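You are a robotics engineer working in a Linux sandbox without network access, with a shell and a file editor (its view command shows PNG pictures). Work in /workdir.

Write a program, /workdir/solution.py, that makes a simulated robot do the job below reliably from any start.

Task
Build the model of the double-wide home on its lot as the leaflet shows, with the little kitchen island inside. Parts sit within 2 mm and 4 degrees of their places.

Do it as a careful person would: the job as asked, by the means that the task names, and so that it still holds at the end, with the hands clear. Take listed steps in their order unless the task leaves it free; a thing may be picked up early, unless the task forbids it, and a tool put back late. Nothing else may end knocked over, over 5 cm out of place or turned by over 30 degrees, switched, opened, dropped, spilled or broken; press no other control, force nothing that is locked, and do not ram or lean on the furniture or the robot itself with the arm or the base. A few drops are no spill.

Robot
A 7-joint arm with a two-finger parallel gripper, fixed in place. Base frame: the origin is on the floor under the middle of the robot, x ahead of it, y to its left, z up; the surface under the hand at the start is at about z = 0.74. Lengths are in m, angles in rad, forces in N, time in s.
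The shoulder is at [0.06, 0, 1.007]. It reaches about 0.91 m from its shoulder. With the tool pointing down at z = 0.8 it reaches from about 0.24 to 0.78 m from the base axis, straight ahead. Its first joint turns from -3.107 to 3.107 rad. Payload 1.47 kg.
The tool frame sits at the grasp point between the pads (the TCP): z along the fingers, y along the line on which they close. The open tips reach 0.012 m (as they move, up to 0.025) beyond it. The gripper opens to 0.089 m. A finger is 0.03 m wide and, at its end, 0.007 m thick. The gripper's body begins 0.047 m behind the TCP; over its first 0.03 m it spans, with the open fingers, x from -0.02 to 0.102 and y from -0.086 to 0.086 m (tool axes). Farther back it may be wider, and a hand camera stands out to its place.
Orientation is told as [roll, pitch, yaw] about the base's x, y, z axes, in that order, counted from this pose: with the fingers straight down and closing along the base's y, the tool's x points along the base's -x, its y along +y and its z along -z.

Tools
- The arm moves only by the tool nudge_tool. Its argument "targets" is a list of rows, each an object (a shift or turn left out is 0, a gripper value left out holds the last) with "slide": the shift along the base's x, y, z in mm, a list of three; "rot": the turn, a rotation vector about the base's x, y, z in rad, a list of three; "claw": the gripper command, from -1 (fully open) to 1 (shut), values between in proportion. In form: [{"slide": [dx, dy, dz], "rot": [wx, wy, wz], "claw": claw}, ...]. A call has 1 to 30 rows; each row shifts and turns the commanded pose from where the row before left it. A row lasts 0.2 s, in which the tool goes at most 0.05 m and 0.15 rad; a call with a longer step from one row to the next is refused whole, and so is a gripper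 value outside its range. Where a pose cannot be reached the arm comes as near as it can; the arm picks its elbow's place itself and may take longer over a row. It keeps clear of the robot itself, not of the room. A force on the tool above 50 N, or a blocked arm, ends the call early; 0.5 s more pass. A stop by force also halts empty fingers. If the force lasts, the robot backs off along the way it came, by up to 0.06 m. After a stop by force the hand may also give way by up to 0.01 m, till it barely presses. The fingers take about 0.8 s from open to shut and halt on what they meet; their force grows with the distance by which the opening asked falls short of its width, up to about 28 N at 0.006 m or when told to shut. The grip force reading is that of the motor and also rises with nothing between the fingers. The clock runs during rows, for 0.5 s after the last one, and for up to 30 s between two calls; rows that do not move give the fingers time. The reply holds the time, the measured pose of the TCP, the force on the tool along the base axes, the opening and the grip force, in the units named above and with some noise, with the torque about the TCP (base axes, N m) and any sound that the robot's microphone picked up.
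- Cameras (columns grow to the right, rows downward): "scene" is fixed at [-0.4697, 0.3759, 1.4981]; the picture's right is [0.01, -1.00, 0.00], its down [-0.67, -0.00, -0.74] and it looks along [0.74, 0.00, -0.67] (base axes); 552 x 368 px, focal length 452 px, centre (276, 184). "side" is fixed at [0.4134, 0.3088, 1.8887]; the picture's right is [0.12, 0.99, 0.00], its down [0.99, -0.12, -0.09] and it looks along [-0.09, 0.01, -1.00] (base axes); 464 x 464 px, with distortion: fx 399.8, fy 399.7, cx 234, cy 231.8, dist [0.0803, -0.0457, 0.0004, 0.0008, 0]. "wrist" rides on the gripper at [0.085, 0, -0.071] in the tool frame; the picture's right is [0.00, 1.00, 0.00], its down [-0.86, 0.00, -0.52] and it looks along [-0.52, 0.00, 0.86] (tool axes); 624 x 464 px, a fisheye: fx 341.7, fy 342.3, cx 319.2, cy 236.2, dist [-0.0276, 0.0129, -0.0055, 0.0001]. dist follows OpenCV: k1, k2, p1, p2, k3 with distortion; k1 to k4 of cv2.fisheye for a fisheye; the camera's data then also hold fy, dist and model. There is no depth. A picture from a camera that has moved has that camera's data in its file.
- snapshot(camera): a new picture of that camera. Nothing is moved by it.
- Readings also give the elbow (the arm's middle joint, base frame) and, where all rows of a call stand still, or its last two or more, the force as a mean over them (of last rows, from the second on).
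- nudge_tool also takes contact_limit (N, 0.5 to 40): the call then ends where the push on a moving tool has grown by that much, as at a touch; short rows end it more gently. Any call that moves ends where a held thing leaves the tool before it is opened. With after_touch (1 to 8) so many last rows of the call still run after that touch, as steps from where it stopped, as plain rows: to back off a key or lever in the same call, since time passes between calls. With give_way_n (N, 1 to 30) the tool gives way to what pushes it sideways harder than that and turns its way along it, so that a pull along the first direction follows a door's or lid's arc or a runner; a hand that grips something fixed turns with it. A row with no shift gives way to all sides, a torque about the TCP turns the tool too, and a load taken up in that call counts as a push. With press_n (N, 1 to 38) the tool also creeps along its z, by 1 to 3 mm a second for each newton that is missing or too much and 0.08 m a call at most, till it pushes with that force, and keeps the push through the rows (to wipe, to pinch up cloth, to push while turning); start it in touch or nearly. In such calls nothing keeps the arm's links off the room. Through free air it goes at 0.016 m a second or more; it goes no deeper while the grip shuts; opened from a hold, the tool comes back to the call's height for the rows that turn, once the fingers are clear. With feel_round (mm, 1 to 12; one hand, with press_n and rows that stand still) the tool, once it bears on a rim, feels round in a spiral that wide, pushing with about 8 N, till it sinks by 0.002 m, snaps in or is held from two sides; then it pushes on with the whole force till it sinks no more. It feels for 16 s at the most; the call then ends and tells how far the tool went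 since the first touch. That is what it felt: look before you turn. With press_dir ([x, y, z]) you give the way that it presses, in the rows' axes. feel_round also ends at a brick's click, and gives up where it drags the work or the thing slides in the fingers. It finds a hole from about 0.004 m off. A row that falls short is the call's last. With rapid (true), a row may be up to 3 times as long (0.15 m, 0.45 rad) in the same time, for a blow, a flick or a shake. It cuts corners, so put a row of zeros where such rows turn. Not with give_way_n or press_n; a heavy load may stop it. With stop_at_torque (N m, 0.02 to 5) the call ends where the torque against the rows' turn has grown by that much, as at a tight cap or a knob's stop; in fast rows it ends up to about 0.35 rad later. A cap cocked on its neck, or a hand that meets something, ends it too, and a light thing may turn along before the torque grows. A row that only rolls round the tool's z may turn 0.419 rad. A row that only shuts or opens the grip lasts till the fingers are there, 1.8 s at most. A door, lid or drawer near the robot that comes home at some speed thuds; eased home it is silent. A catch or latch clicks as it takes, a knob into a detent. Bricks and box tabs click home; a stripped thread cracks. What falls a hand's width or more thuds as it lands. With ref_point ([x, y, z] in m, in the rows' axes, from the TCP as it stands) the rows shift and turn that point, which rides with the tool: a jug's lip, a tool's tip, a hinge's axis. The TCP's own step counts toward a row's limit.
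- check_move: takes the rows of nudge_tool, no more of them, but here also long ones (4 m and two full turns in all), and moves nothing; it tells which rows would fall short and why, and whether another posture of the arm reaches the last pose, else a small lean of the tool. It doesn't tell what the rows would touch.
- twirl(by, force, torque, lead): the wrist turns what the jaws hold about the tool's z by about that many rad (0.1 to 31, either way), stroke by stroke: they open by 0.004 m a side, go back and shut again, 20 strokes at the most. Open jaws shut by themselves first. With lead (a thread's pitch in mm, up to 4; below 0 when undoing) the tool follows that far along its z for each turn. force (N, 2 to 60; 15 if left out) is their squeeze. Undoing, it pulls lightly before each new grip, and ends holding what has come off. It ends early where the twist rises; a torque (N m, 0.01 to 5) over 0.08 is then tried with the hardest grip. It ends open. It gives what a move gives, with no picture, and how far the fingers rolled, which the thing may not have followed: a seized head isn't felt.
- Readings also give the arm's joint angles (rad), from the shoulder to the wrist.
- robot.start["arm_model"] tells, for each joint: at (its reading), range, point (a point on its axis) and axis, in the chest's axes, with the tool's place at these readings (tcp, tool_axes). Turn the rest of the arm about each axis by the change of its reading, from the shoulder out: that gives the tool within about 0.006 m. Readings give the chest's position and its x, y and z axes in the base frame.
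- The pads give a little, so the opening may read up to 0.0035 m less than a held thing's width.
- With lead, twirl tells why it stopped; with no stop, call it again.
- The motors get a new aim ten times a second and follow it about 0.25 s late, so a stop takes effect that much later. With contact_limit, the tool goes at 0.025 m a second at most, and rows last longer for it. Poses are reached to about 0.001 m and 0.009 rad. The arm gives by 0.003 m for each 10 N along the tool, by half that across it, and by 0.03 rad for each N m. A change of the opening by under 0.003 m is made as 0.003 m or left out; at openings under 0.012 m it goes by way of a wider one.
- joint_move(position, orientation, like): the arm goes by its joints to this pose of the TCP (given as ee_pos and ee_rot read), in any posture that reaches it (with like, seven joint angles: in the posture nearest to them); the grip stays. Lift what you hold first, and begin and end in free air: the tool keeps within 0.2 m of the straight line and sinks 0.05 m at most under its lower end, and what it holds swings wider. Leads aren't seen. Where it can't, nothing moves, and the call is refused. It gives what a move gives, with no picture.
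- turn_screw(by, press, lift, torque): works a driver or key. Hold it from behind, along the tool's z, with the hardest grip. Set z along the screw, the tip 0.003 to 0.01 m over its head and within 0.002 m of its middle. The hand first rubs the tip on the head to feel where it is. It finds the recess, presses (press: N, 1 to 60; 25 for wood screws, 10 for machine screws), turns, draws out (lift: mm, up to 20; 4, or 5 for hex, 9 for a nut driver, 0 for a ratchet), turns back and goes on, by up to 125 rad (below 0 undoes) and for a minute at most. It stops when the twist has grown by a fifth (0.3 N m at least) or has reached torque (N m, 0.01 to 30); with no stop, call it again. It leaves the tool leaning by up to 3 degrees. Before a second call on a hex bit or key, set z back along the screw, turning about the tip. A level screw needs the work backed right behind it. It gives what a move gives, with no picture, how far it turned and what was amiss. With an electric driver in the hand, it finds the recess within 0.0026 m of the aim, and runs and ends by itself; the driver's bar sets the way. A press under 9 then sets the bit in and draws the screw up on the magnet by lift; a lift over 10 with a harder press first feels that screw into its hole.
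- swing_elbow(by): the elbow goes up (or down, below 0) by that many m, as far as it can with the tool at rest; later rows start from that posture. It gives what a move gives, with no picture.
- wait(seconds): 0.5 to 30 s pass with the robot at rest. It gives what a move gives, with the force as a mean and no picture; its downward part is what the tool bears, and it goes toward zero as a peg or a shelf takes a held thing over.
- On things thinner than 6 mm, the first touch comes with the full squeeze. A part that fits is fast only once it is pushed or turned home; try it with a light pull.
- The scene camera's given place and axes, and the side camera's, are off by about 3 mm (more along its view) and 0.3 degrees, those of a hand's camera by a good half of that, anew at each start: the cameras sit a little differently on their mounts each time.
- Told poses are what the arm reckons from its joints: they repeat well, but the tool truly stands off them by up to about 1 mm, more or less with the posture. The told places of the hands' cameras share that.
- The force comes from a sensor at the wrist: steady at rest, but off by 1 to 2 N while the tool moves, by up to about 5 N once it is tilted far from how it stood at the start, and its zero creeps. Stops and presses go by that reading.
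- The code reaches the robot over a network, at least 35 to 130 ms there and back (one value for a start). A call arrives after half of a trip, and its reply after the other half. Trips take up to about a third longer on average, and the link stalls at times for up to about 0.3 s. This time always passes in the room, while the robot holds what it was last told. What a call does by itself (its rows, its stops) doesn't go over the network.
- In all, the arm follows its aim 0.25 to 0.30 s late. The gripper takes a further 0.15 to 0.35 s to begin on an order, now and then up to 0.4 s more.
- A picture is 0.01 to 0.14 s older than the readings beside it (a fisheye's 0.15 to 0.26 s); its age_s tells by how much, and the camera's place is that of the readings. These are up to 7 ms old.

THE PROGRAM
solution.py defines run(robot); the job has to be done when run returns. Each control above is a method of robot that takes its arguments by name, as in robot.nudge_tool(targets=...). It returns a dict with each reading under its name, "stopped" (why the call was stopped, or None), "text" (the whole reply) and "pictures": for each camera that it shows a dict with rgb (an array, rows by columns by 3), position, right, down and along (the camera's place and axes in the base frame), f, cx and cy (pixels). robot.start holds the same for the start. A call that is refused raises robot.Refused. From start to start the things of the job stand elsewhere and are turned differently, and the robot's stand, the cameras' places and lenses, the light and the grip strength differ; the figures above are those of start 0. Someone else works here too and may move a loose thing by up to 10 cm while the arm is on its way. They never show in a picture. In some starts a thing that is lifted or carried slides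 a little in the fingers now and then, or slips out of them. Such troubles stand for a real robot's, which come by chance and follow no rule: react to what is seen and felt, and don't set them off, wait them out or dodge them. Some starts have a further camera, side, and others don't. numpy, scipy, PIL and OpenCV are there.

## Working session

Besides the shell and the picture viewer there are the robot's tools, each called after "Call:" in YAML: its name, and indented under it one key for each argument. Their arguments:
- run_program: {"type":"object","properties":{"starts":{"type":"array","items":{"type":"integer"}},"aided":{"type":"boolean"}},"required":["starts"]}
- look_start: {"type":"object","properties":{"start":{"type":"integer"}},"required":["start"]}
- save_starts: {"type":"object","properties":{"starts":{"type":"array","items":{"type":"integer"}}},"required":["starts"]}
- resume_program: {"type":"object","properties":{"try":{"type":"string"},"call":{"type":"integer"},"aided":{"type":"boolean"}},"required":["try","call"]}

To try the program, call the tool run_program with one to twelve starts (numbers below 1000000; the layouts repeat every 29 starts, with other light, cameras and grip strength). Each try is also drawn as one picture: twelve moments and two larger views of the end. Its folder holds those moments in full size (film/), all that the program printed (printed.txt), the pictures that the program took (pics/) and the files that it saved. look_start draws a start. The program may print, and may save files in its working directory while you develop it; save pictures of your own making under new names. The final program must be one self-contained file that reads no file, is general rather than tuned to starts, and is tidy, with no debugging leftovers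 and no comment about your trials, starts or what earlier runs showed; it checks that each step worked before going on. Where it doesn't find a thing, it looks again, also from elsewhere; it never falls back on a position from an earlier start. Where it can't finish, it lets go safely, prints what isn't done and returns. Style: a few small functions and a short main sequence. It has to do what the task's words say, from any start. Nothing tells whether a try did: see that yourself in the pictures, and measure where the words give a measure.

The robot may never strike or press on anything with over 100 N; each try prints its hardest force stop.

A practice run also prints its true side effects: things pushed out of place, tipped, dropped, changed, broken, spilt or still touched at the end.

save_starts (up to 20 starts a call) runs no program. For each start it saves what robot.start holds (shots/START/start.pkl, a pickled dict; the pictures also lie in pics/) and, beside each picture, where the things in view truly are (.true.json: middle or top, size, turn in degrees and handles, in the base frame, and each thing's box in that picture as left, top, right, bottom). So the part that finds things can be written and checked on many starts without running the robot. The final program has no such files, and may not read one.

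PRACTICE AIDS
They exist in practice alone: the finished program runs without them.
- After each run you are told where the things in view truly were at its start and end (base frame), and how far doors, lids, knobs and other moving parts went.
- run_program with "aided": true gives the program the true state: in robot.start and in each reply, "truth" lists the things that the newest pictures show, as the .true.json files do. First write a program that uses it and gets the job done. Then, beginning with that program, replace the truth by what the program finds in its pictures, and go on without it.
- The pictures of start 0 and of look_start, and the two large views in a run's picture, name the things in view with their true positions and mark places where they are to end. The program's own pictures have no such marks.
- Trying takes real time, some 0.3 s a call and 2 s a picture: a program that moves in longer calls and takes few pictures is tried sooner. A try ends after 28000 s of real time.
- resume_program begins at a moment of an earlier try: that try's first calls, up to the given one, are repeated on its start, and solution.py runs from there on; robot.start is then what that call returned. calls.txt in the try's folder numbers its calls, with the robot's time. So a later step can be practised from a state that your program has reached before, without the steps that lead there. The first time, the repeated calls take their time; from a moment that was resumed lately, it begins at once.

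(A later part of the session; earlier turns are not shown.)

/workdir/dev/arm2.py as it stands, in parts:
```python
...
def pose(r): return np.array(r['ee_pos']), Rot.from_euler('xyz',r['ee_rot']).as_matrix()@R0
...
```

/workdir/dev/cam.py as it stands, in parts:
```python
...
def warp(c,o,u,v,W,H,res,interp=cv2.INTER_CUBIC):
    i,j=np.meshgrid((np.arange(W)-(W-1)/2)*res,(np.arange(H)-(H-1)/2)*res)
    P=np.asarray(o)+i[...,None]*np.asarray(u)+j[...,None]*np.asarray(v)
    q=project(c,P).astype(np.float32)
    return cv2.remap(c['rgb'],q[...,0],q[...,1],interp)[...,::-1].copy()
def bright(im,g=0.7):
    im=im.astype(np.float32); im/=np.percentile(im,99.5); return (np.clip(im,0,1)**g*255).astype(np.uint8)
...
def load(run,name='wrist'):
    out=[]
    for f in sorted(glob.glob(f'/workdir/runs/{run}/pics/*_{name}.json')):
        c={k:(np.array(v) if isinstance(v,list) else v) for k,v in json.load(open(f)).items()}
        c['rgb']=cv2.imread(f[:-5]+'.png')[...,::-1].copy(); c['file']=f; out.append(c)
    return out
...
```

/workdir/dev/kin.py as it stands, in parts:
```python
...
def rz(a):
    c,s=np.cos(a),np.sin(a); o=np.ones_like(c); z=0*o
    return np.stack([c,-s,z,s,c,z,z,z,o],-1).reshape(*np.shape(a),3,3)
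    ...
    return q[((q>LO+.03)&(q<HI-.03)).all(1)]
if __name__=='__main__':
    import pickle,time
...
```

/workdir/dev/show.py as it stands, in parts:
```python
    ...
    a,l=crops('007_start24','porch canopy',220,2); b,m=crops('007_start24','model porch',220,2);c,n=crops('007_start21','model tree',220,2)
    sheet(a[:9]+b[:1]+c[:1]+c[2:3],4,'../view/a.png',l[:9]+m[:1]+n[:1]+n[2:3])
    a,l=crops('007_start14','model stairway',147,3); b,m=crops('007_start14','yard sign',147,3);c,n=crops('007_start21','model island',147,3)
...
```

View /workdir/view/a.png

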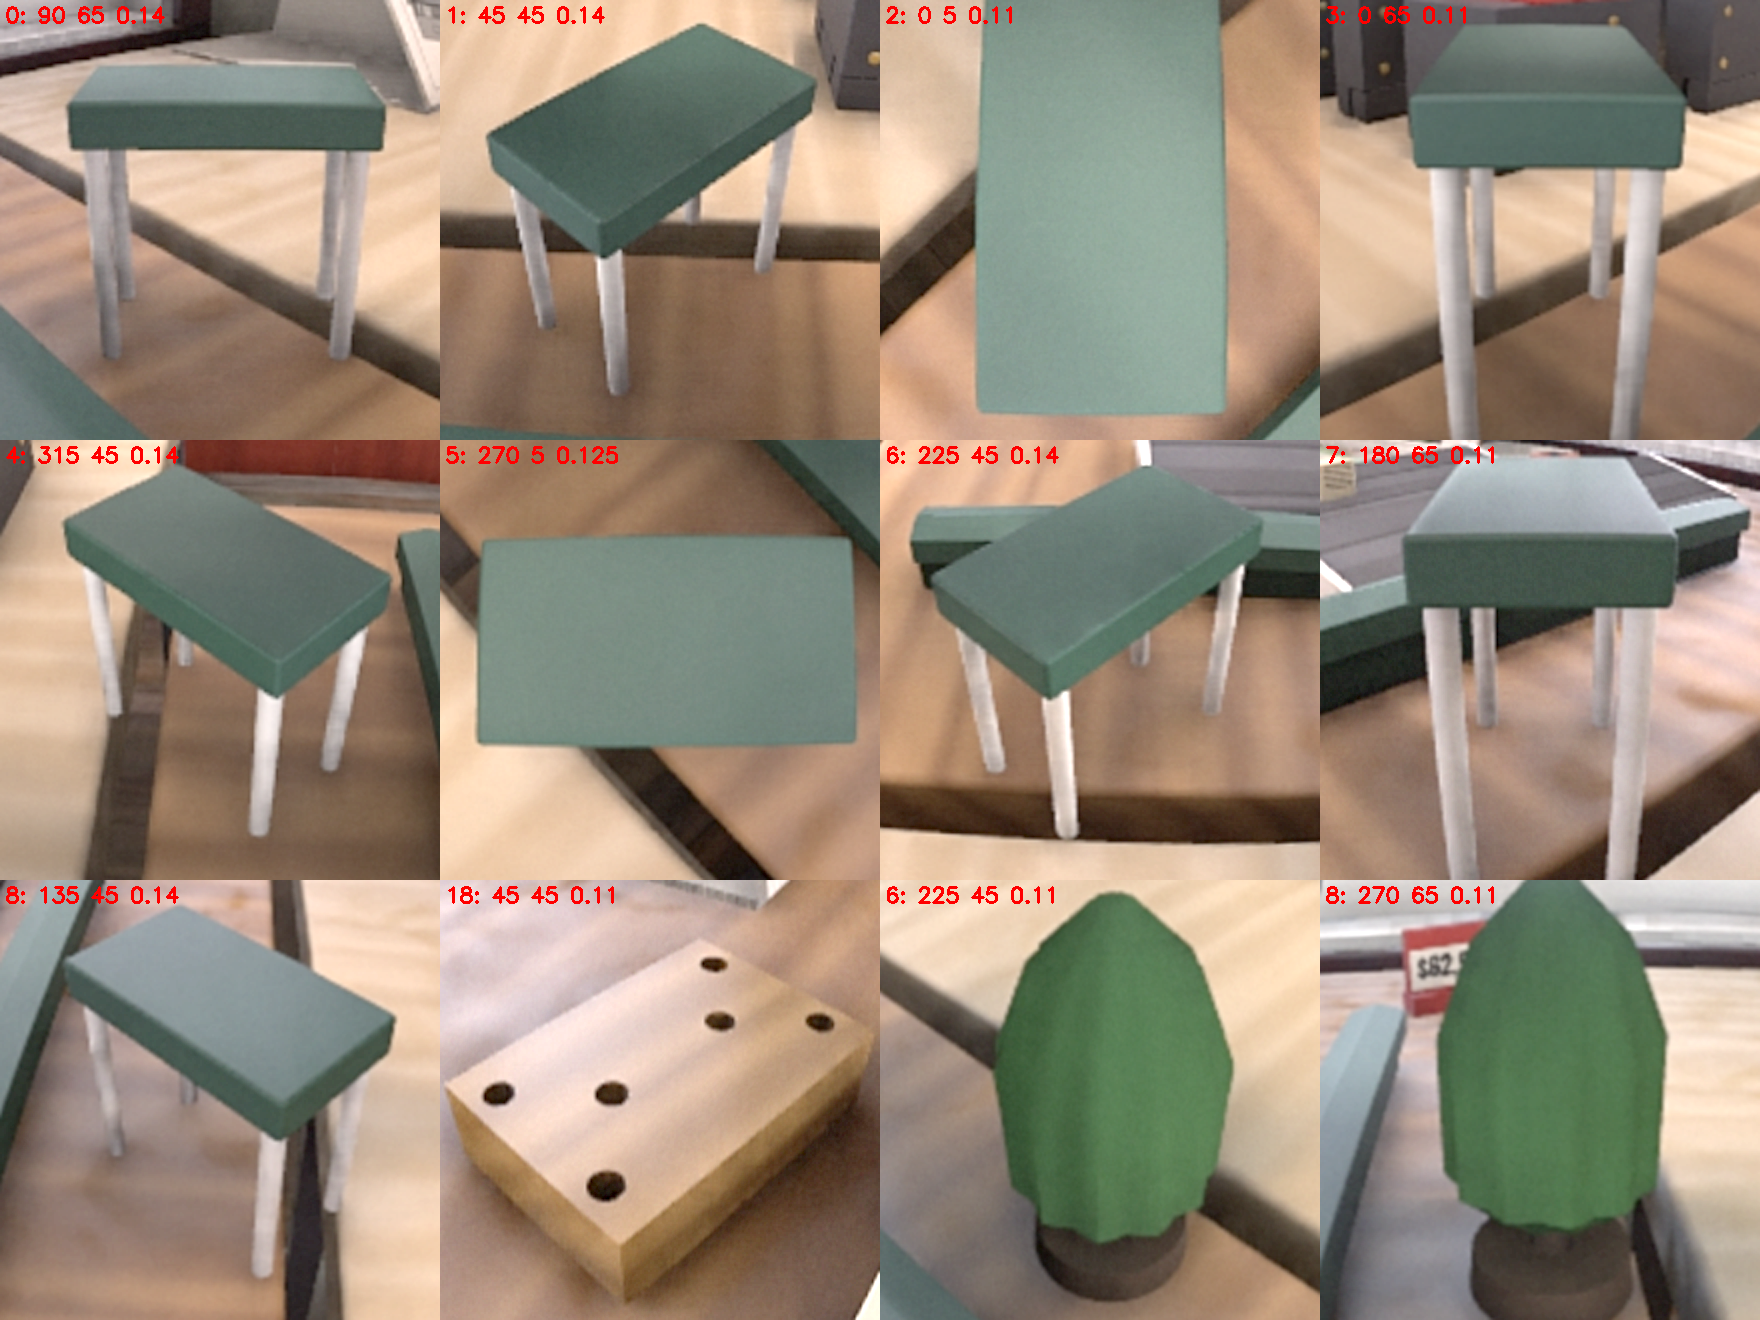

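View /workdir/view/b.png

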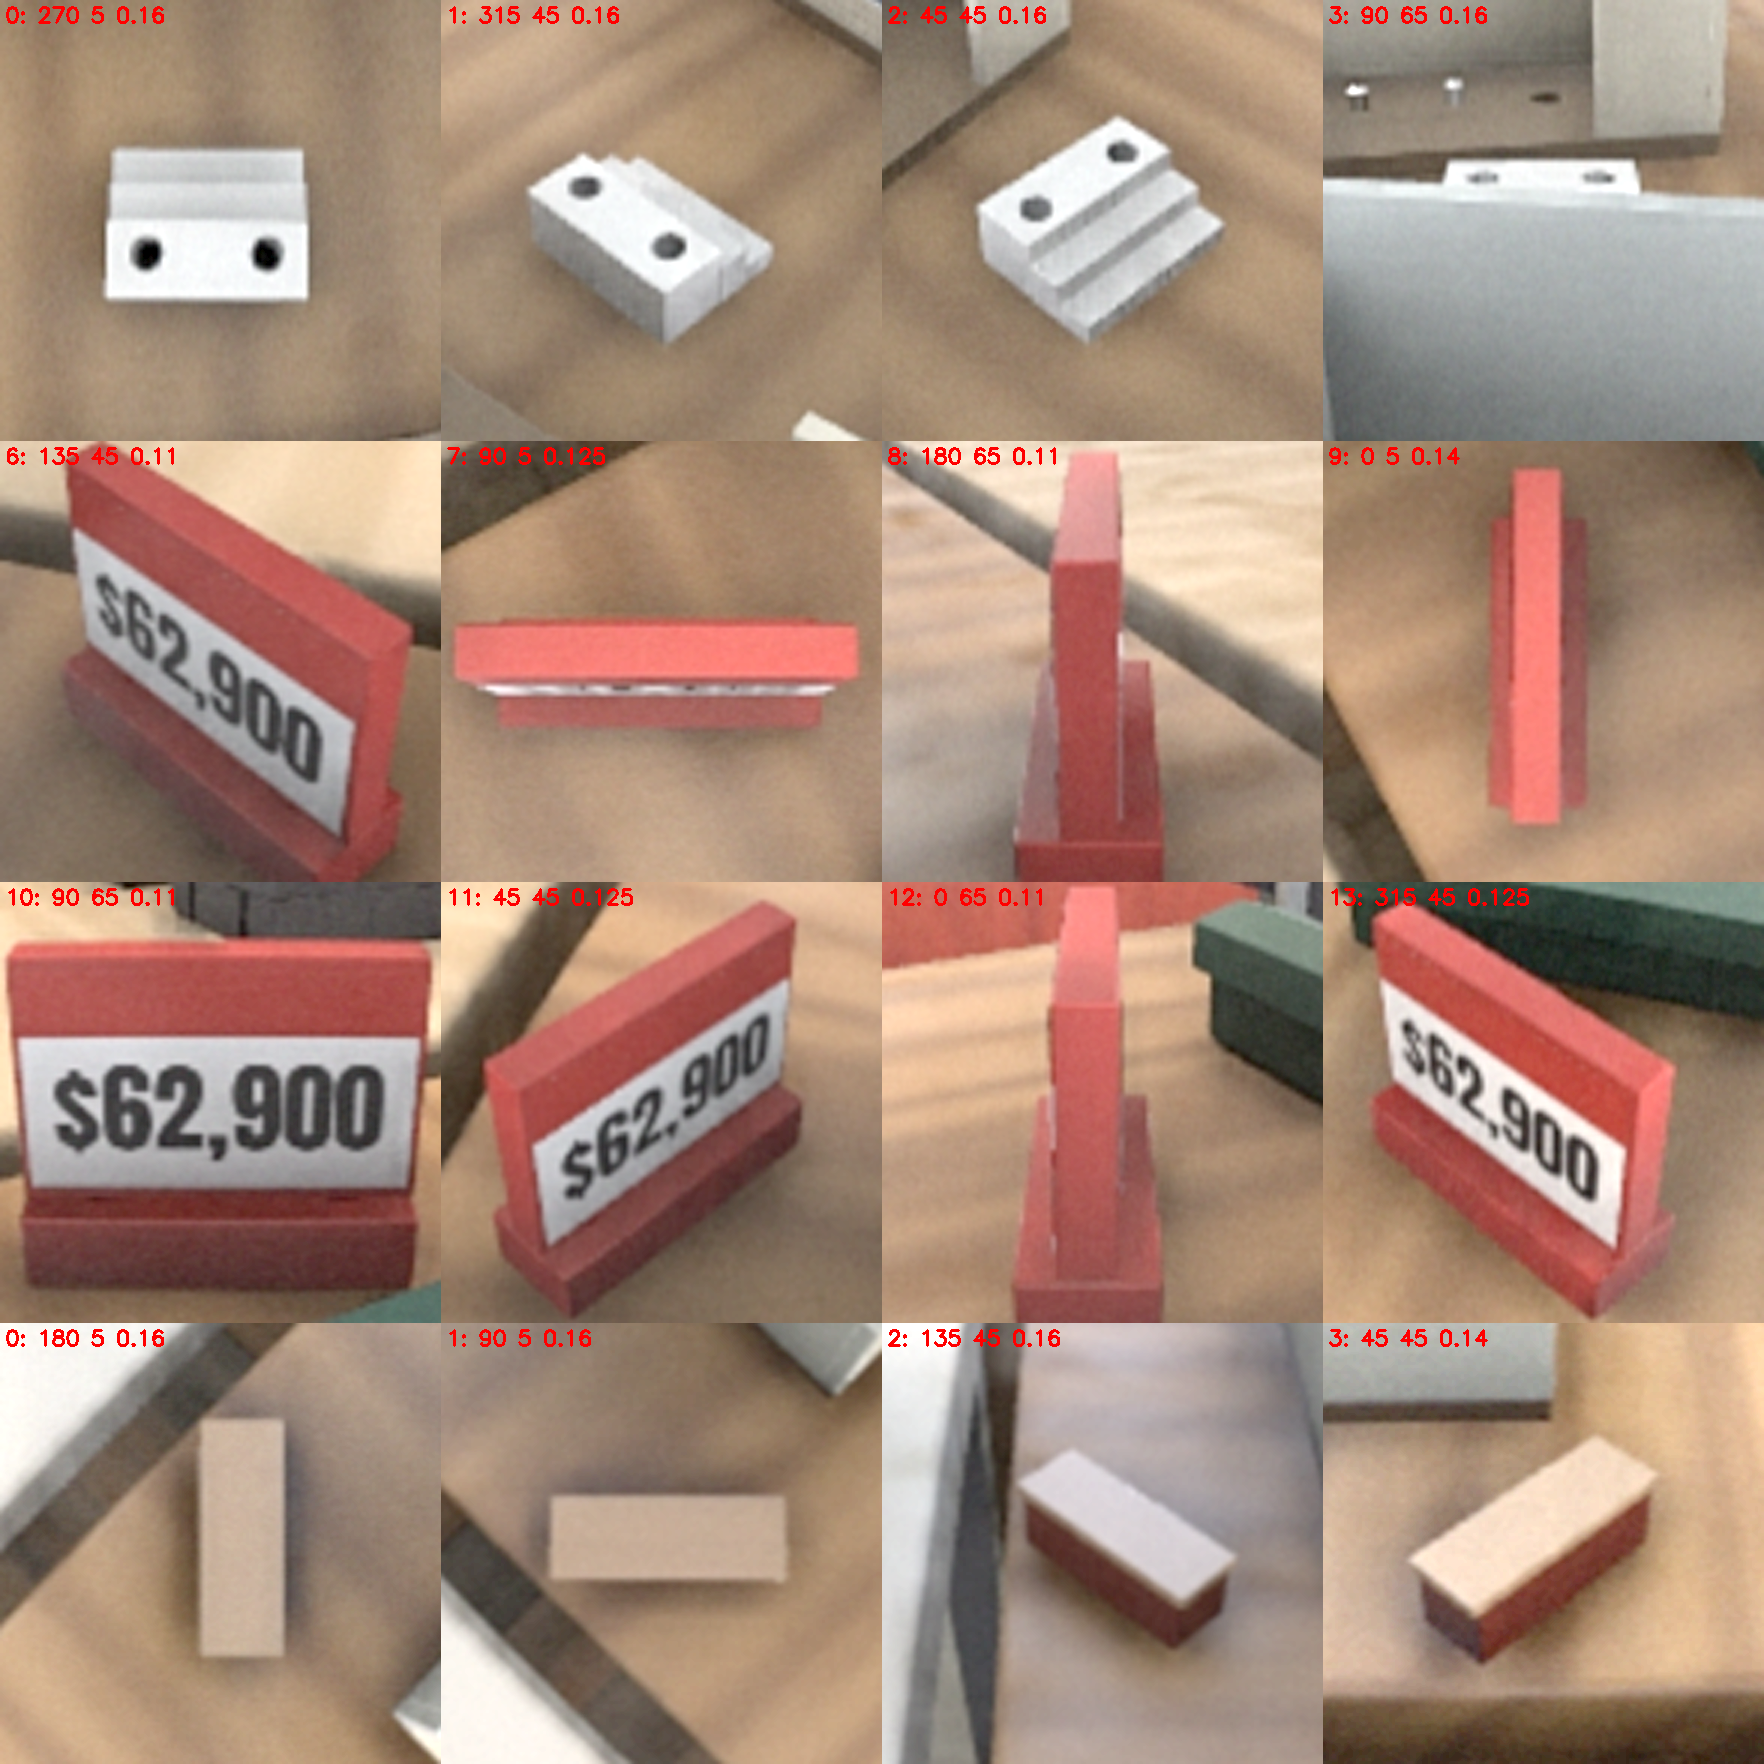

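```bash
cd /workdir/dev; python3 - <<'E'
import pickle
L=pickle.load(open('../runs/007_start24/log.pkl','rb'))
for i,l in enumerate(L): print(i,l['tag'],l['read']['time'],l['read']['ee_pos'],[(t['centre'],t['tilt']) for t in l['truth'] if t['name']=='porch canopy'])
E
cut -c1-120 ../runs/007_start24/printed.txt | sed -n 28,48p; grep -c refused ../runs/007*/printed.txt
```

```text
0 porch canopy 90 65 0.14 13.0 [0.6115, -0.0549, 0.8165] [([0.629, -0.055, 0.768], 0)]
1 porch canopy 45 45 0.14 15.7 [0.6298, -0.0552, 0.8192] [([0.629, -0.055, 0.768], 0)]
2 porch canopy 0 5 0.11 18.7 [0.6299, -0.0903, 0.7766] [([0.629, -0.055, 0.768], 0)]
3 porch canopy 0 65 0.11 23.1 [0.6294, -0.065, 0.8025] [([0.629, -0.055, 0.768], 0)]
4 porch canopy 315 45 0.14 24.5 [0.6291, -0.0549, 0.8195] [([0.629, -0.055, 0.768], 0)]
5 porch canopy 270 5 0.125 27.7 [0.595, -0.0563, 0.7924] [([0.629, -0.055, 0.768], 0)]
6 porch canopy 225 45 0.14 31.0 [0.6283, -0.0543, 0.8185] [([0.629, -0.055, 0.768], 0)]
7 porch canopy 180 65 0.11 32.3 [0.6294, -0.0442, 0.805] [([0.629, -0.055, 0.768], 0)]
8 porch canopy 135 45 0.14 34.3 [0.6288, -0.0539, 0.8189] [([0.629, -0.055, 0.768], 0)]
9 porch canopy 180 5 0.125 37.1 [0.6281, -0.0209, 0.7916] [([0.629, -0.055, 0.768], 0)]
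10 porch canopy 90 5 0.11 40.7 [0.6648, -0.0538, 0.7768] [([0.629, -0.055, 0.768], 0)]
11 ridge cap 90 5 0.16 44.5 [0.5965, 0.0395, 0.8111] [([0.629, -0.055, 0.768], 0)]
12 ridge cap 45 45 0.14 46.7 [0.6191, 0.0177, 0.8027] [([0.629, -0.055, 0.768], 0)]
13 ridge cap 0 65 0.14 49.8 [0.5507, -0.0518, 0.8004] [([0.629, -0.055, 0.768], 0)]
14 ridge cap 90 65 0.125 60.3 [0.621, 0.0151, 0.7929] [([0.66, -0.051, 0.755], 90)]
15 ridge cap 270 65 0.125 64.1 [0.6165, 0.0198, 0.7937] [([0.66, -0.051, 0.755], 90)]
16 ridge cap 225 45 0.14 65.9 [0.6192, 0.0167, 0.8035] [([0.66, -0.051, 0.755], 90)]
17 ridge cap 180 5 0.16 68.9 [0.6537, 0.0517, 0.8111] [([0.66, -0.051, 0.755], 90)]
18 model porch 45 45 0.11 75.1 [0.218, 0.5931, 0.7768] [([0.66, -0.051, 0.755], 90)]
19 model porch 90 65 0.14 76.8 [0.1821, 0.5888, 0.7958] [([0.66, -0.051, 0.755], 90)]
20 model porch 315 45 0.16 79.1 [0.1994, 0.6119, 0.8136] [([0.66, -0.051, 0.755], 90)]
porch canopy 180 5 0.125
jm [ 0.03  0.66 -0.14  1.29  0.03  1.65  3.  ] dq 0.007 [ 0.3 -0.2  0.6] [-0.002  0.001 -0.001] 2.0 None
jm [-0.03  1.29 -0.16  0.52  0.09  1.79  3.  ] dq 0.035 [ 0.1 -0.  -0.2] [-0.     0.002  0.   ] 1.6 None
porch canopy 90 5 0.11
jm [-0.    0.95 -0.13  0.96  0.04  1.68  3.  ] dq 0.018 [-0.2  0.5  0. ] [-0.002  0.     0.   ] 1.5 None
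jm [ 0.14  0.35  0.01  2.16 -0.84  0.5   1.65] dq 0.016 [-0.3  0.3  0.3] [0.    0.    0.004] 2.3 None
ridge cap 90 5 0.16
jm [-0.05  0.51  0.01  1.85  0.32  0.82  1.3 ] dq 0.008 [ 0.1  0.3 -0.4] [-0.004 -0.     0.   ] 2.2 None
ridge cap 45 45 0.14
jm [-0.26 -0.27 -0.04  2.58  0.83  0.71  1.45] dq 0.045 [-0.3 -0.2 -0.2] [ 0.002  0.002 -0.002] 1.7 None
jm [-0.16  0.27 -0.06  2.31  1.21  0.54  1.08] dq 0.007 [ 0.4 -0.1  0.3] [-0.001 -0.001  0.002] 1.4 None
ridge cap 0 65 0.14
jm [-0.46  0.41 -0.03  2.01 -2.23 -0.76 -1.98] dq 0.022 [-0.3 -0.3  0.1] [-0.004 -0.    -0.   ] 5.4 None
jm [-0.11  0.71 -0.03  1.37  0.36  1.55  0.55] dq 0.014 [-0.4 -0.   0. ] [ 0.001  0.001 -0.002] 4.1 None
jm [-0.11  0.91 -0.02  1.2   0.36  1.52  0.55] dq 0.011 [-0.5  0.6 -0.9] [0.002 0.004 0.001] 1.0 None
ridge cap 90 65 0.125
jm [-0.11  0.71 -0.03  1.37  0.36  1.56  0.55] dq 0.018 [0.2 0.2 0.4] [-0.002 -0.006 -0.003] 1.1 None
jm [ 0.17  0.43 -0.05  2.11 -1.14  0.48 -1.22] dq 0.036 [-0.   0.3 -0.1] [-0.    -0.     0.001] 2.7 None
ridge cap 270 65 0.125
jm [ 0.12  0.52 -0.02  1.83 -0.31  0.84 -1.25] dq 0.011 [0.2 0.1 0.4] [-0.     0.002 -0.001] 1.8 None
ridge cap 225 45 0.14
../runs/007_start14/printed.txt:0
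../runs/007_start21/printed.txt:2
../runs/007_start24/printed.txt:0
```

```bash
cd /workdir/dev; python3 - <<'E'
import pickle
from arm2 import *
np.set_printoptions(suppress=True,linewidth=150)
for run in ['007_start24','007_start14']:
  L=pickle.load(open(f'../runs/{run}/log.pkl','rb'))
  for l in L[:14]:
    p,R=pose(l['read']); c=l['cam']; C=np.stack([c['right'],c['down'],c['along']],1)
    N=np.array([[0,1,0],[-.8557,0,-.5175],[-.5175,0,.8557]]).T
    print((R.T@(c['position']-p)*1000).round(1),(Rot.from_matrix(R.T@C@N.T).as_rotvec()*1000).round(1),c['age_s'],l['read']['ee_rot'])
  print()
E
```

```text
[ 84.6  -1.4 -70. ] [-1.1  1.1  1.3] 0.189 [-0.004, -0.59, 0.038]
[ 84.9   0.3 -69.9] [-0.4  1.5 -0.6] 0.191 [-0.002, -0.237, -0.747]
[ 84.6   0.2 -70.2] [ 0.2 -0.2 -0.5] 0.196 [-0.003, 0.458, -1.536]
[ 85.    0.3 -69.8] [-0.6  0.3 -1.5] 0.173 [-0.005, -0.591, -1.533]
[ 85.2   0.8 -70.2] [ 0.4  0.4 -1.8] 0.18 [-0.002, -0.244, -2.323]
[ 85.3  -0.5 -70.1] [ 1.1  1.6 -0.9] 0.181 [-0.002, 0.457, -3.105]
[ 85.9  -0.5 -70.3] [-0.1 -1.  -1.1] 0.176 [0.002, -0.244, 2.389]
[ 85.4  -0.7 -70.3] [-1.1  0.1 -1.7] 0.194 [0.0, -0.585, 1.609]
[ 85.   -0.9 -70.3] [-1.1  0.1 -1.8] 0.176 [0.005, -0.241, 0.817]
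[ 85.4  -0.5 -69.7] [-0.2 -1.1 -0.6] 0.185 [0.005, 0.456, 1.606]
[ 84.3  -0.1 -70.5] [-0.7  1.3 -0.8] 0.191 [0.0, 0.459, 0.035]
[ 85.7  -0.  -70.1] [ 0.8 -0.5  0.1] 0.193 [0.0, 0.457, 2.36]
[ 85.7  -0.5 -70.3] [ 0.4 -1.4 -1.2] 0.188 [0.0, -0.237, 1.571]
[ 85.3  -0.2 -70.1] [-2.1 -0.7 -0.8] 0.196 [-0.002, -0.59, 0.789]

[ 84.9   1.1 -69.7] [ 1.2 -0.8 -2.8] 0.167 [0.0, 0.459, 1.466]
[ 84.8   1.  -69.6] [ 2.5 -0.4 -2.8] 0.175 [0.007, -0.237, 2.252]
[ 84.7  -0.9 -70. ] [ 0.9  1.2 -1.5] 0.159 [0.002, -0.243, -2.46]
[ 85.3  -0.7 -70.3] [-2.2  0.8 -1.2] 0.177 [0.005, -0.588, -1.679]
[ 86.   -0.3 -70.5] [-0.9  0.6 -0.7] 0.187 [-0.002, -0.242, -0.886]
[ 86.1   0.9 -70.3] [-2.2 -1.7 -2.2] 0.183 [0.0, -0.242, 0.682]
[ 85.9  -1.2 -70.1] [-1.3  1.1 -2.3] 0.177 [-0.002, -0.243, -1.272]
[ 84.7  -0.8 -70.3] [ 1.2  2.1 -2.8] 0.177 [-0.002, 0.455, -2.065]
[ 86.4  -0.3 -70.6] [-1.7  0.7 -0.3] 0.186 [0.001, -0.59, -0.49]
[ 83.9   0.2 -70.8] [ 2.1  1.3 -2.3] 0.177 [0.002, 0.46, 2.653]
[ 85.   -1.2 -69.9] [-2.5  1.2 -3. ] 0.185 [-0.002, -0.588, -2.06]
[ 84.3  -0.4 -69.9] [-0.3 -0.2 -2.4] 0.182 [-0.002, -0.24, -2.847]
[ 84.7   0.5 -69.6] [-0.9 -0.4 -2.4] 0.182 [0.0, -0.588, 2.651]
[ 84.4   1.2 -70.1] [ 0.2  0.1 -2.8] 0.176 [0.0, -0.245, 1.862]
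```

```bash
cd /workdir/dev; cat > rect.py <<'E'
from cam import *
from kin import rz
def rect(c,centre,yaw,z,W,H,s,grid=10):
    R=rz(np.radians(yaw)); im=bright(warp(c,[centre[0],centre[1],.74+z/1000],R[:,0],-R[:,1],int(W*s),int(H*s),.001/s),.7)
    ov=im.copy()
    for x in range(-int(W/2/grid)*grid,int(W/2)+1,grid):
        u=int(round((W*s-1)/2+x*s)); cv2.line(ov,(u,0),(u,9999),(255,0,0) if x%50 else (0,0,255),1)
        if x%20==0: cv2.putText(im,str(x),(u,12),0,.4,(0,0,0),1);cv2.putText(ov,str(x),(u,12),0,.4,(0,0,0),1)
    for y in range(-int(H/2/grid)*grid,int(H/2)+1,grid):
        v=int(round((H*s-1)/2-y*s)); cv2.line(ov,(0,v),(9999,v),(255,0,0) if y%50 else (0,0,255),1)
    return cv2.addWeighted(im,.75,ov,.25,0)
if __name__=='__main__':
    L=load('005_start11')
    a=rect(L[1],(.352,.298),-43,10,320,240,4)
    b=rect(L[19],(.197,.415),44,12,320,70,4); c=rect(L[28],(.098,.539),45,40,320,70,4); d=rect(L[28],(.098,.539),45,4,320,70,4)
    cv2.imwrite('../view/a.png',np.vstack([a,b,c,d]))
E
python3 rect.py
```

```text
(no output)
```

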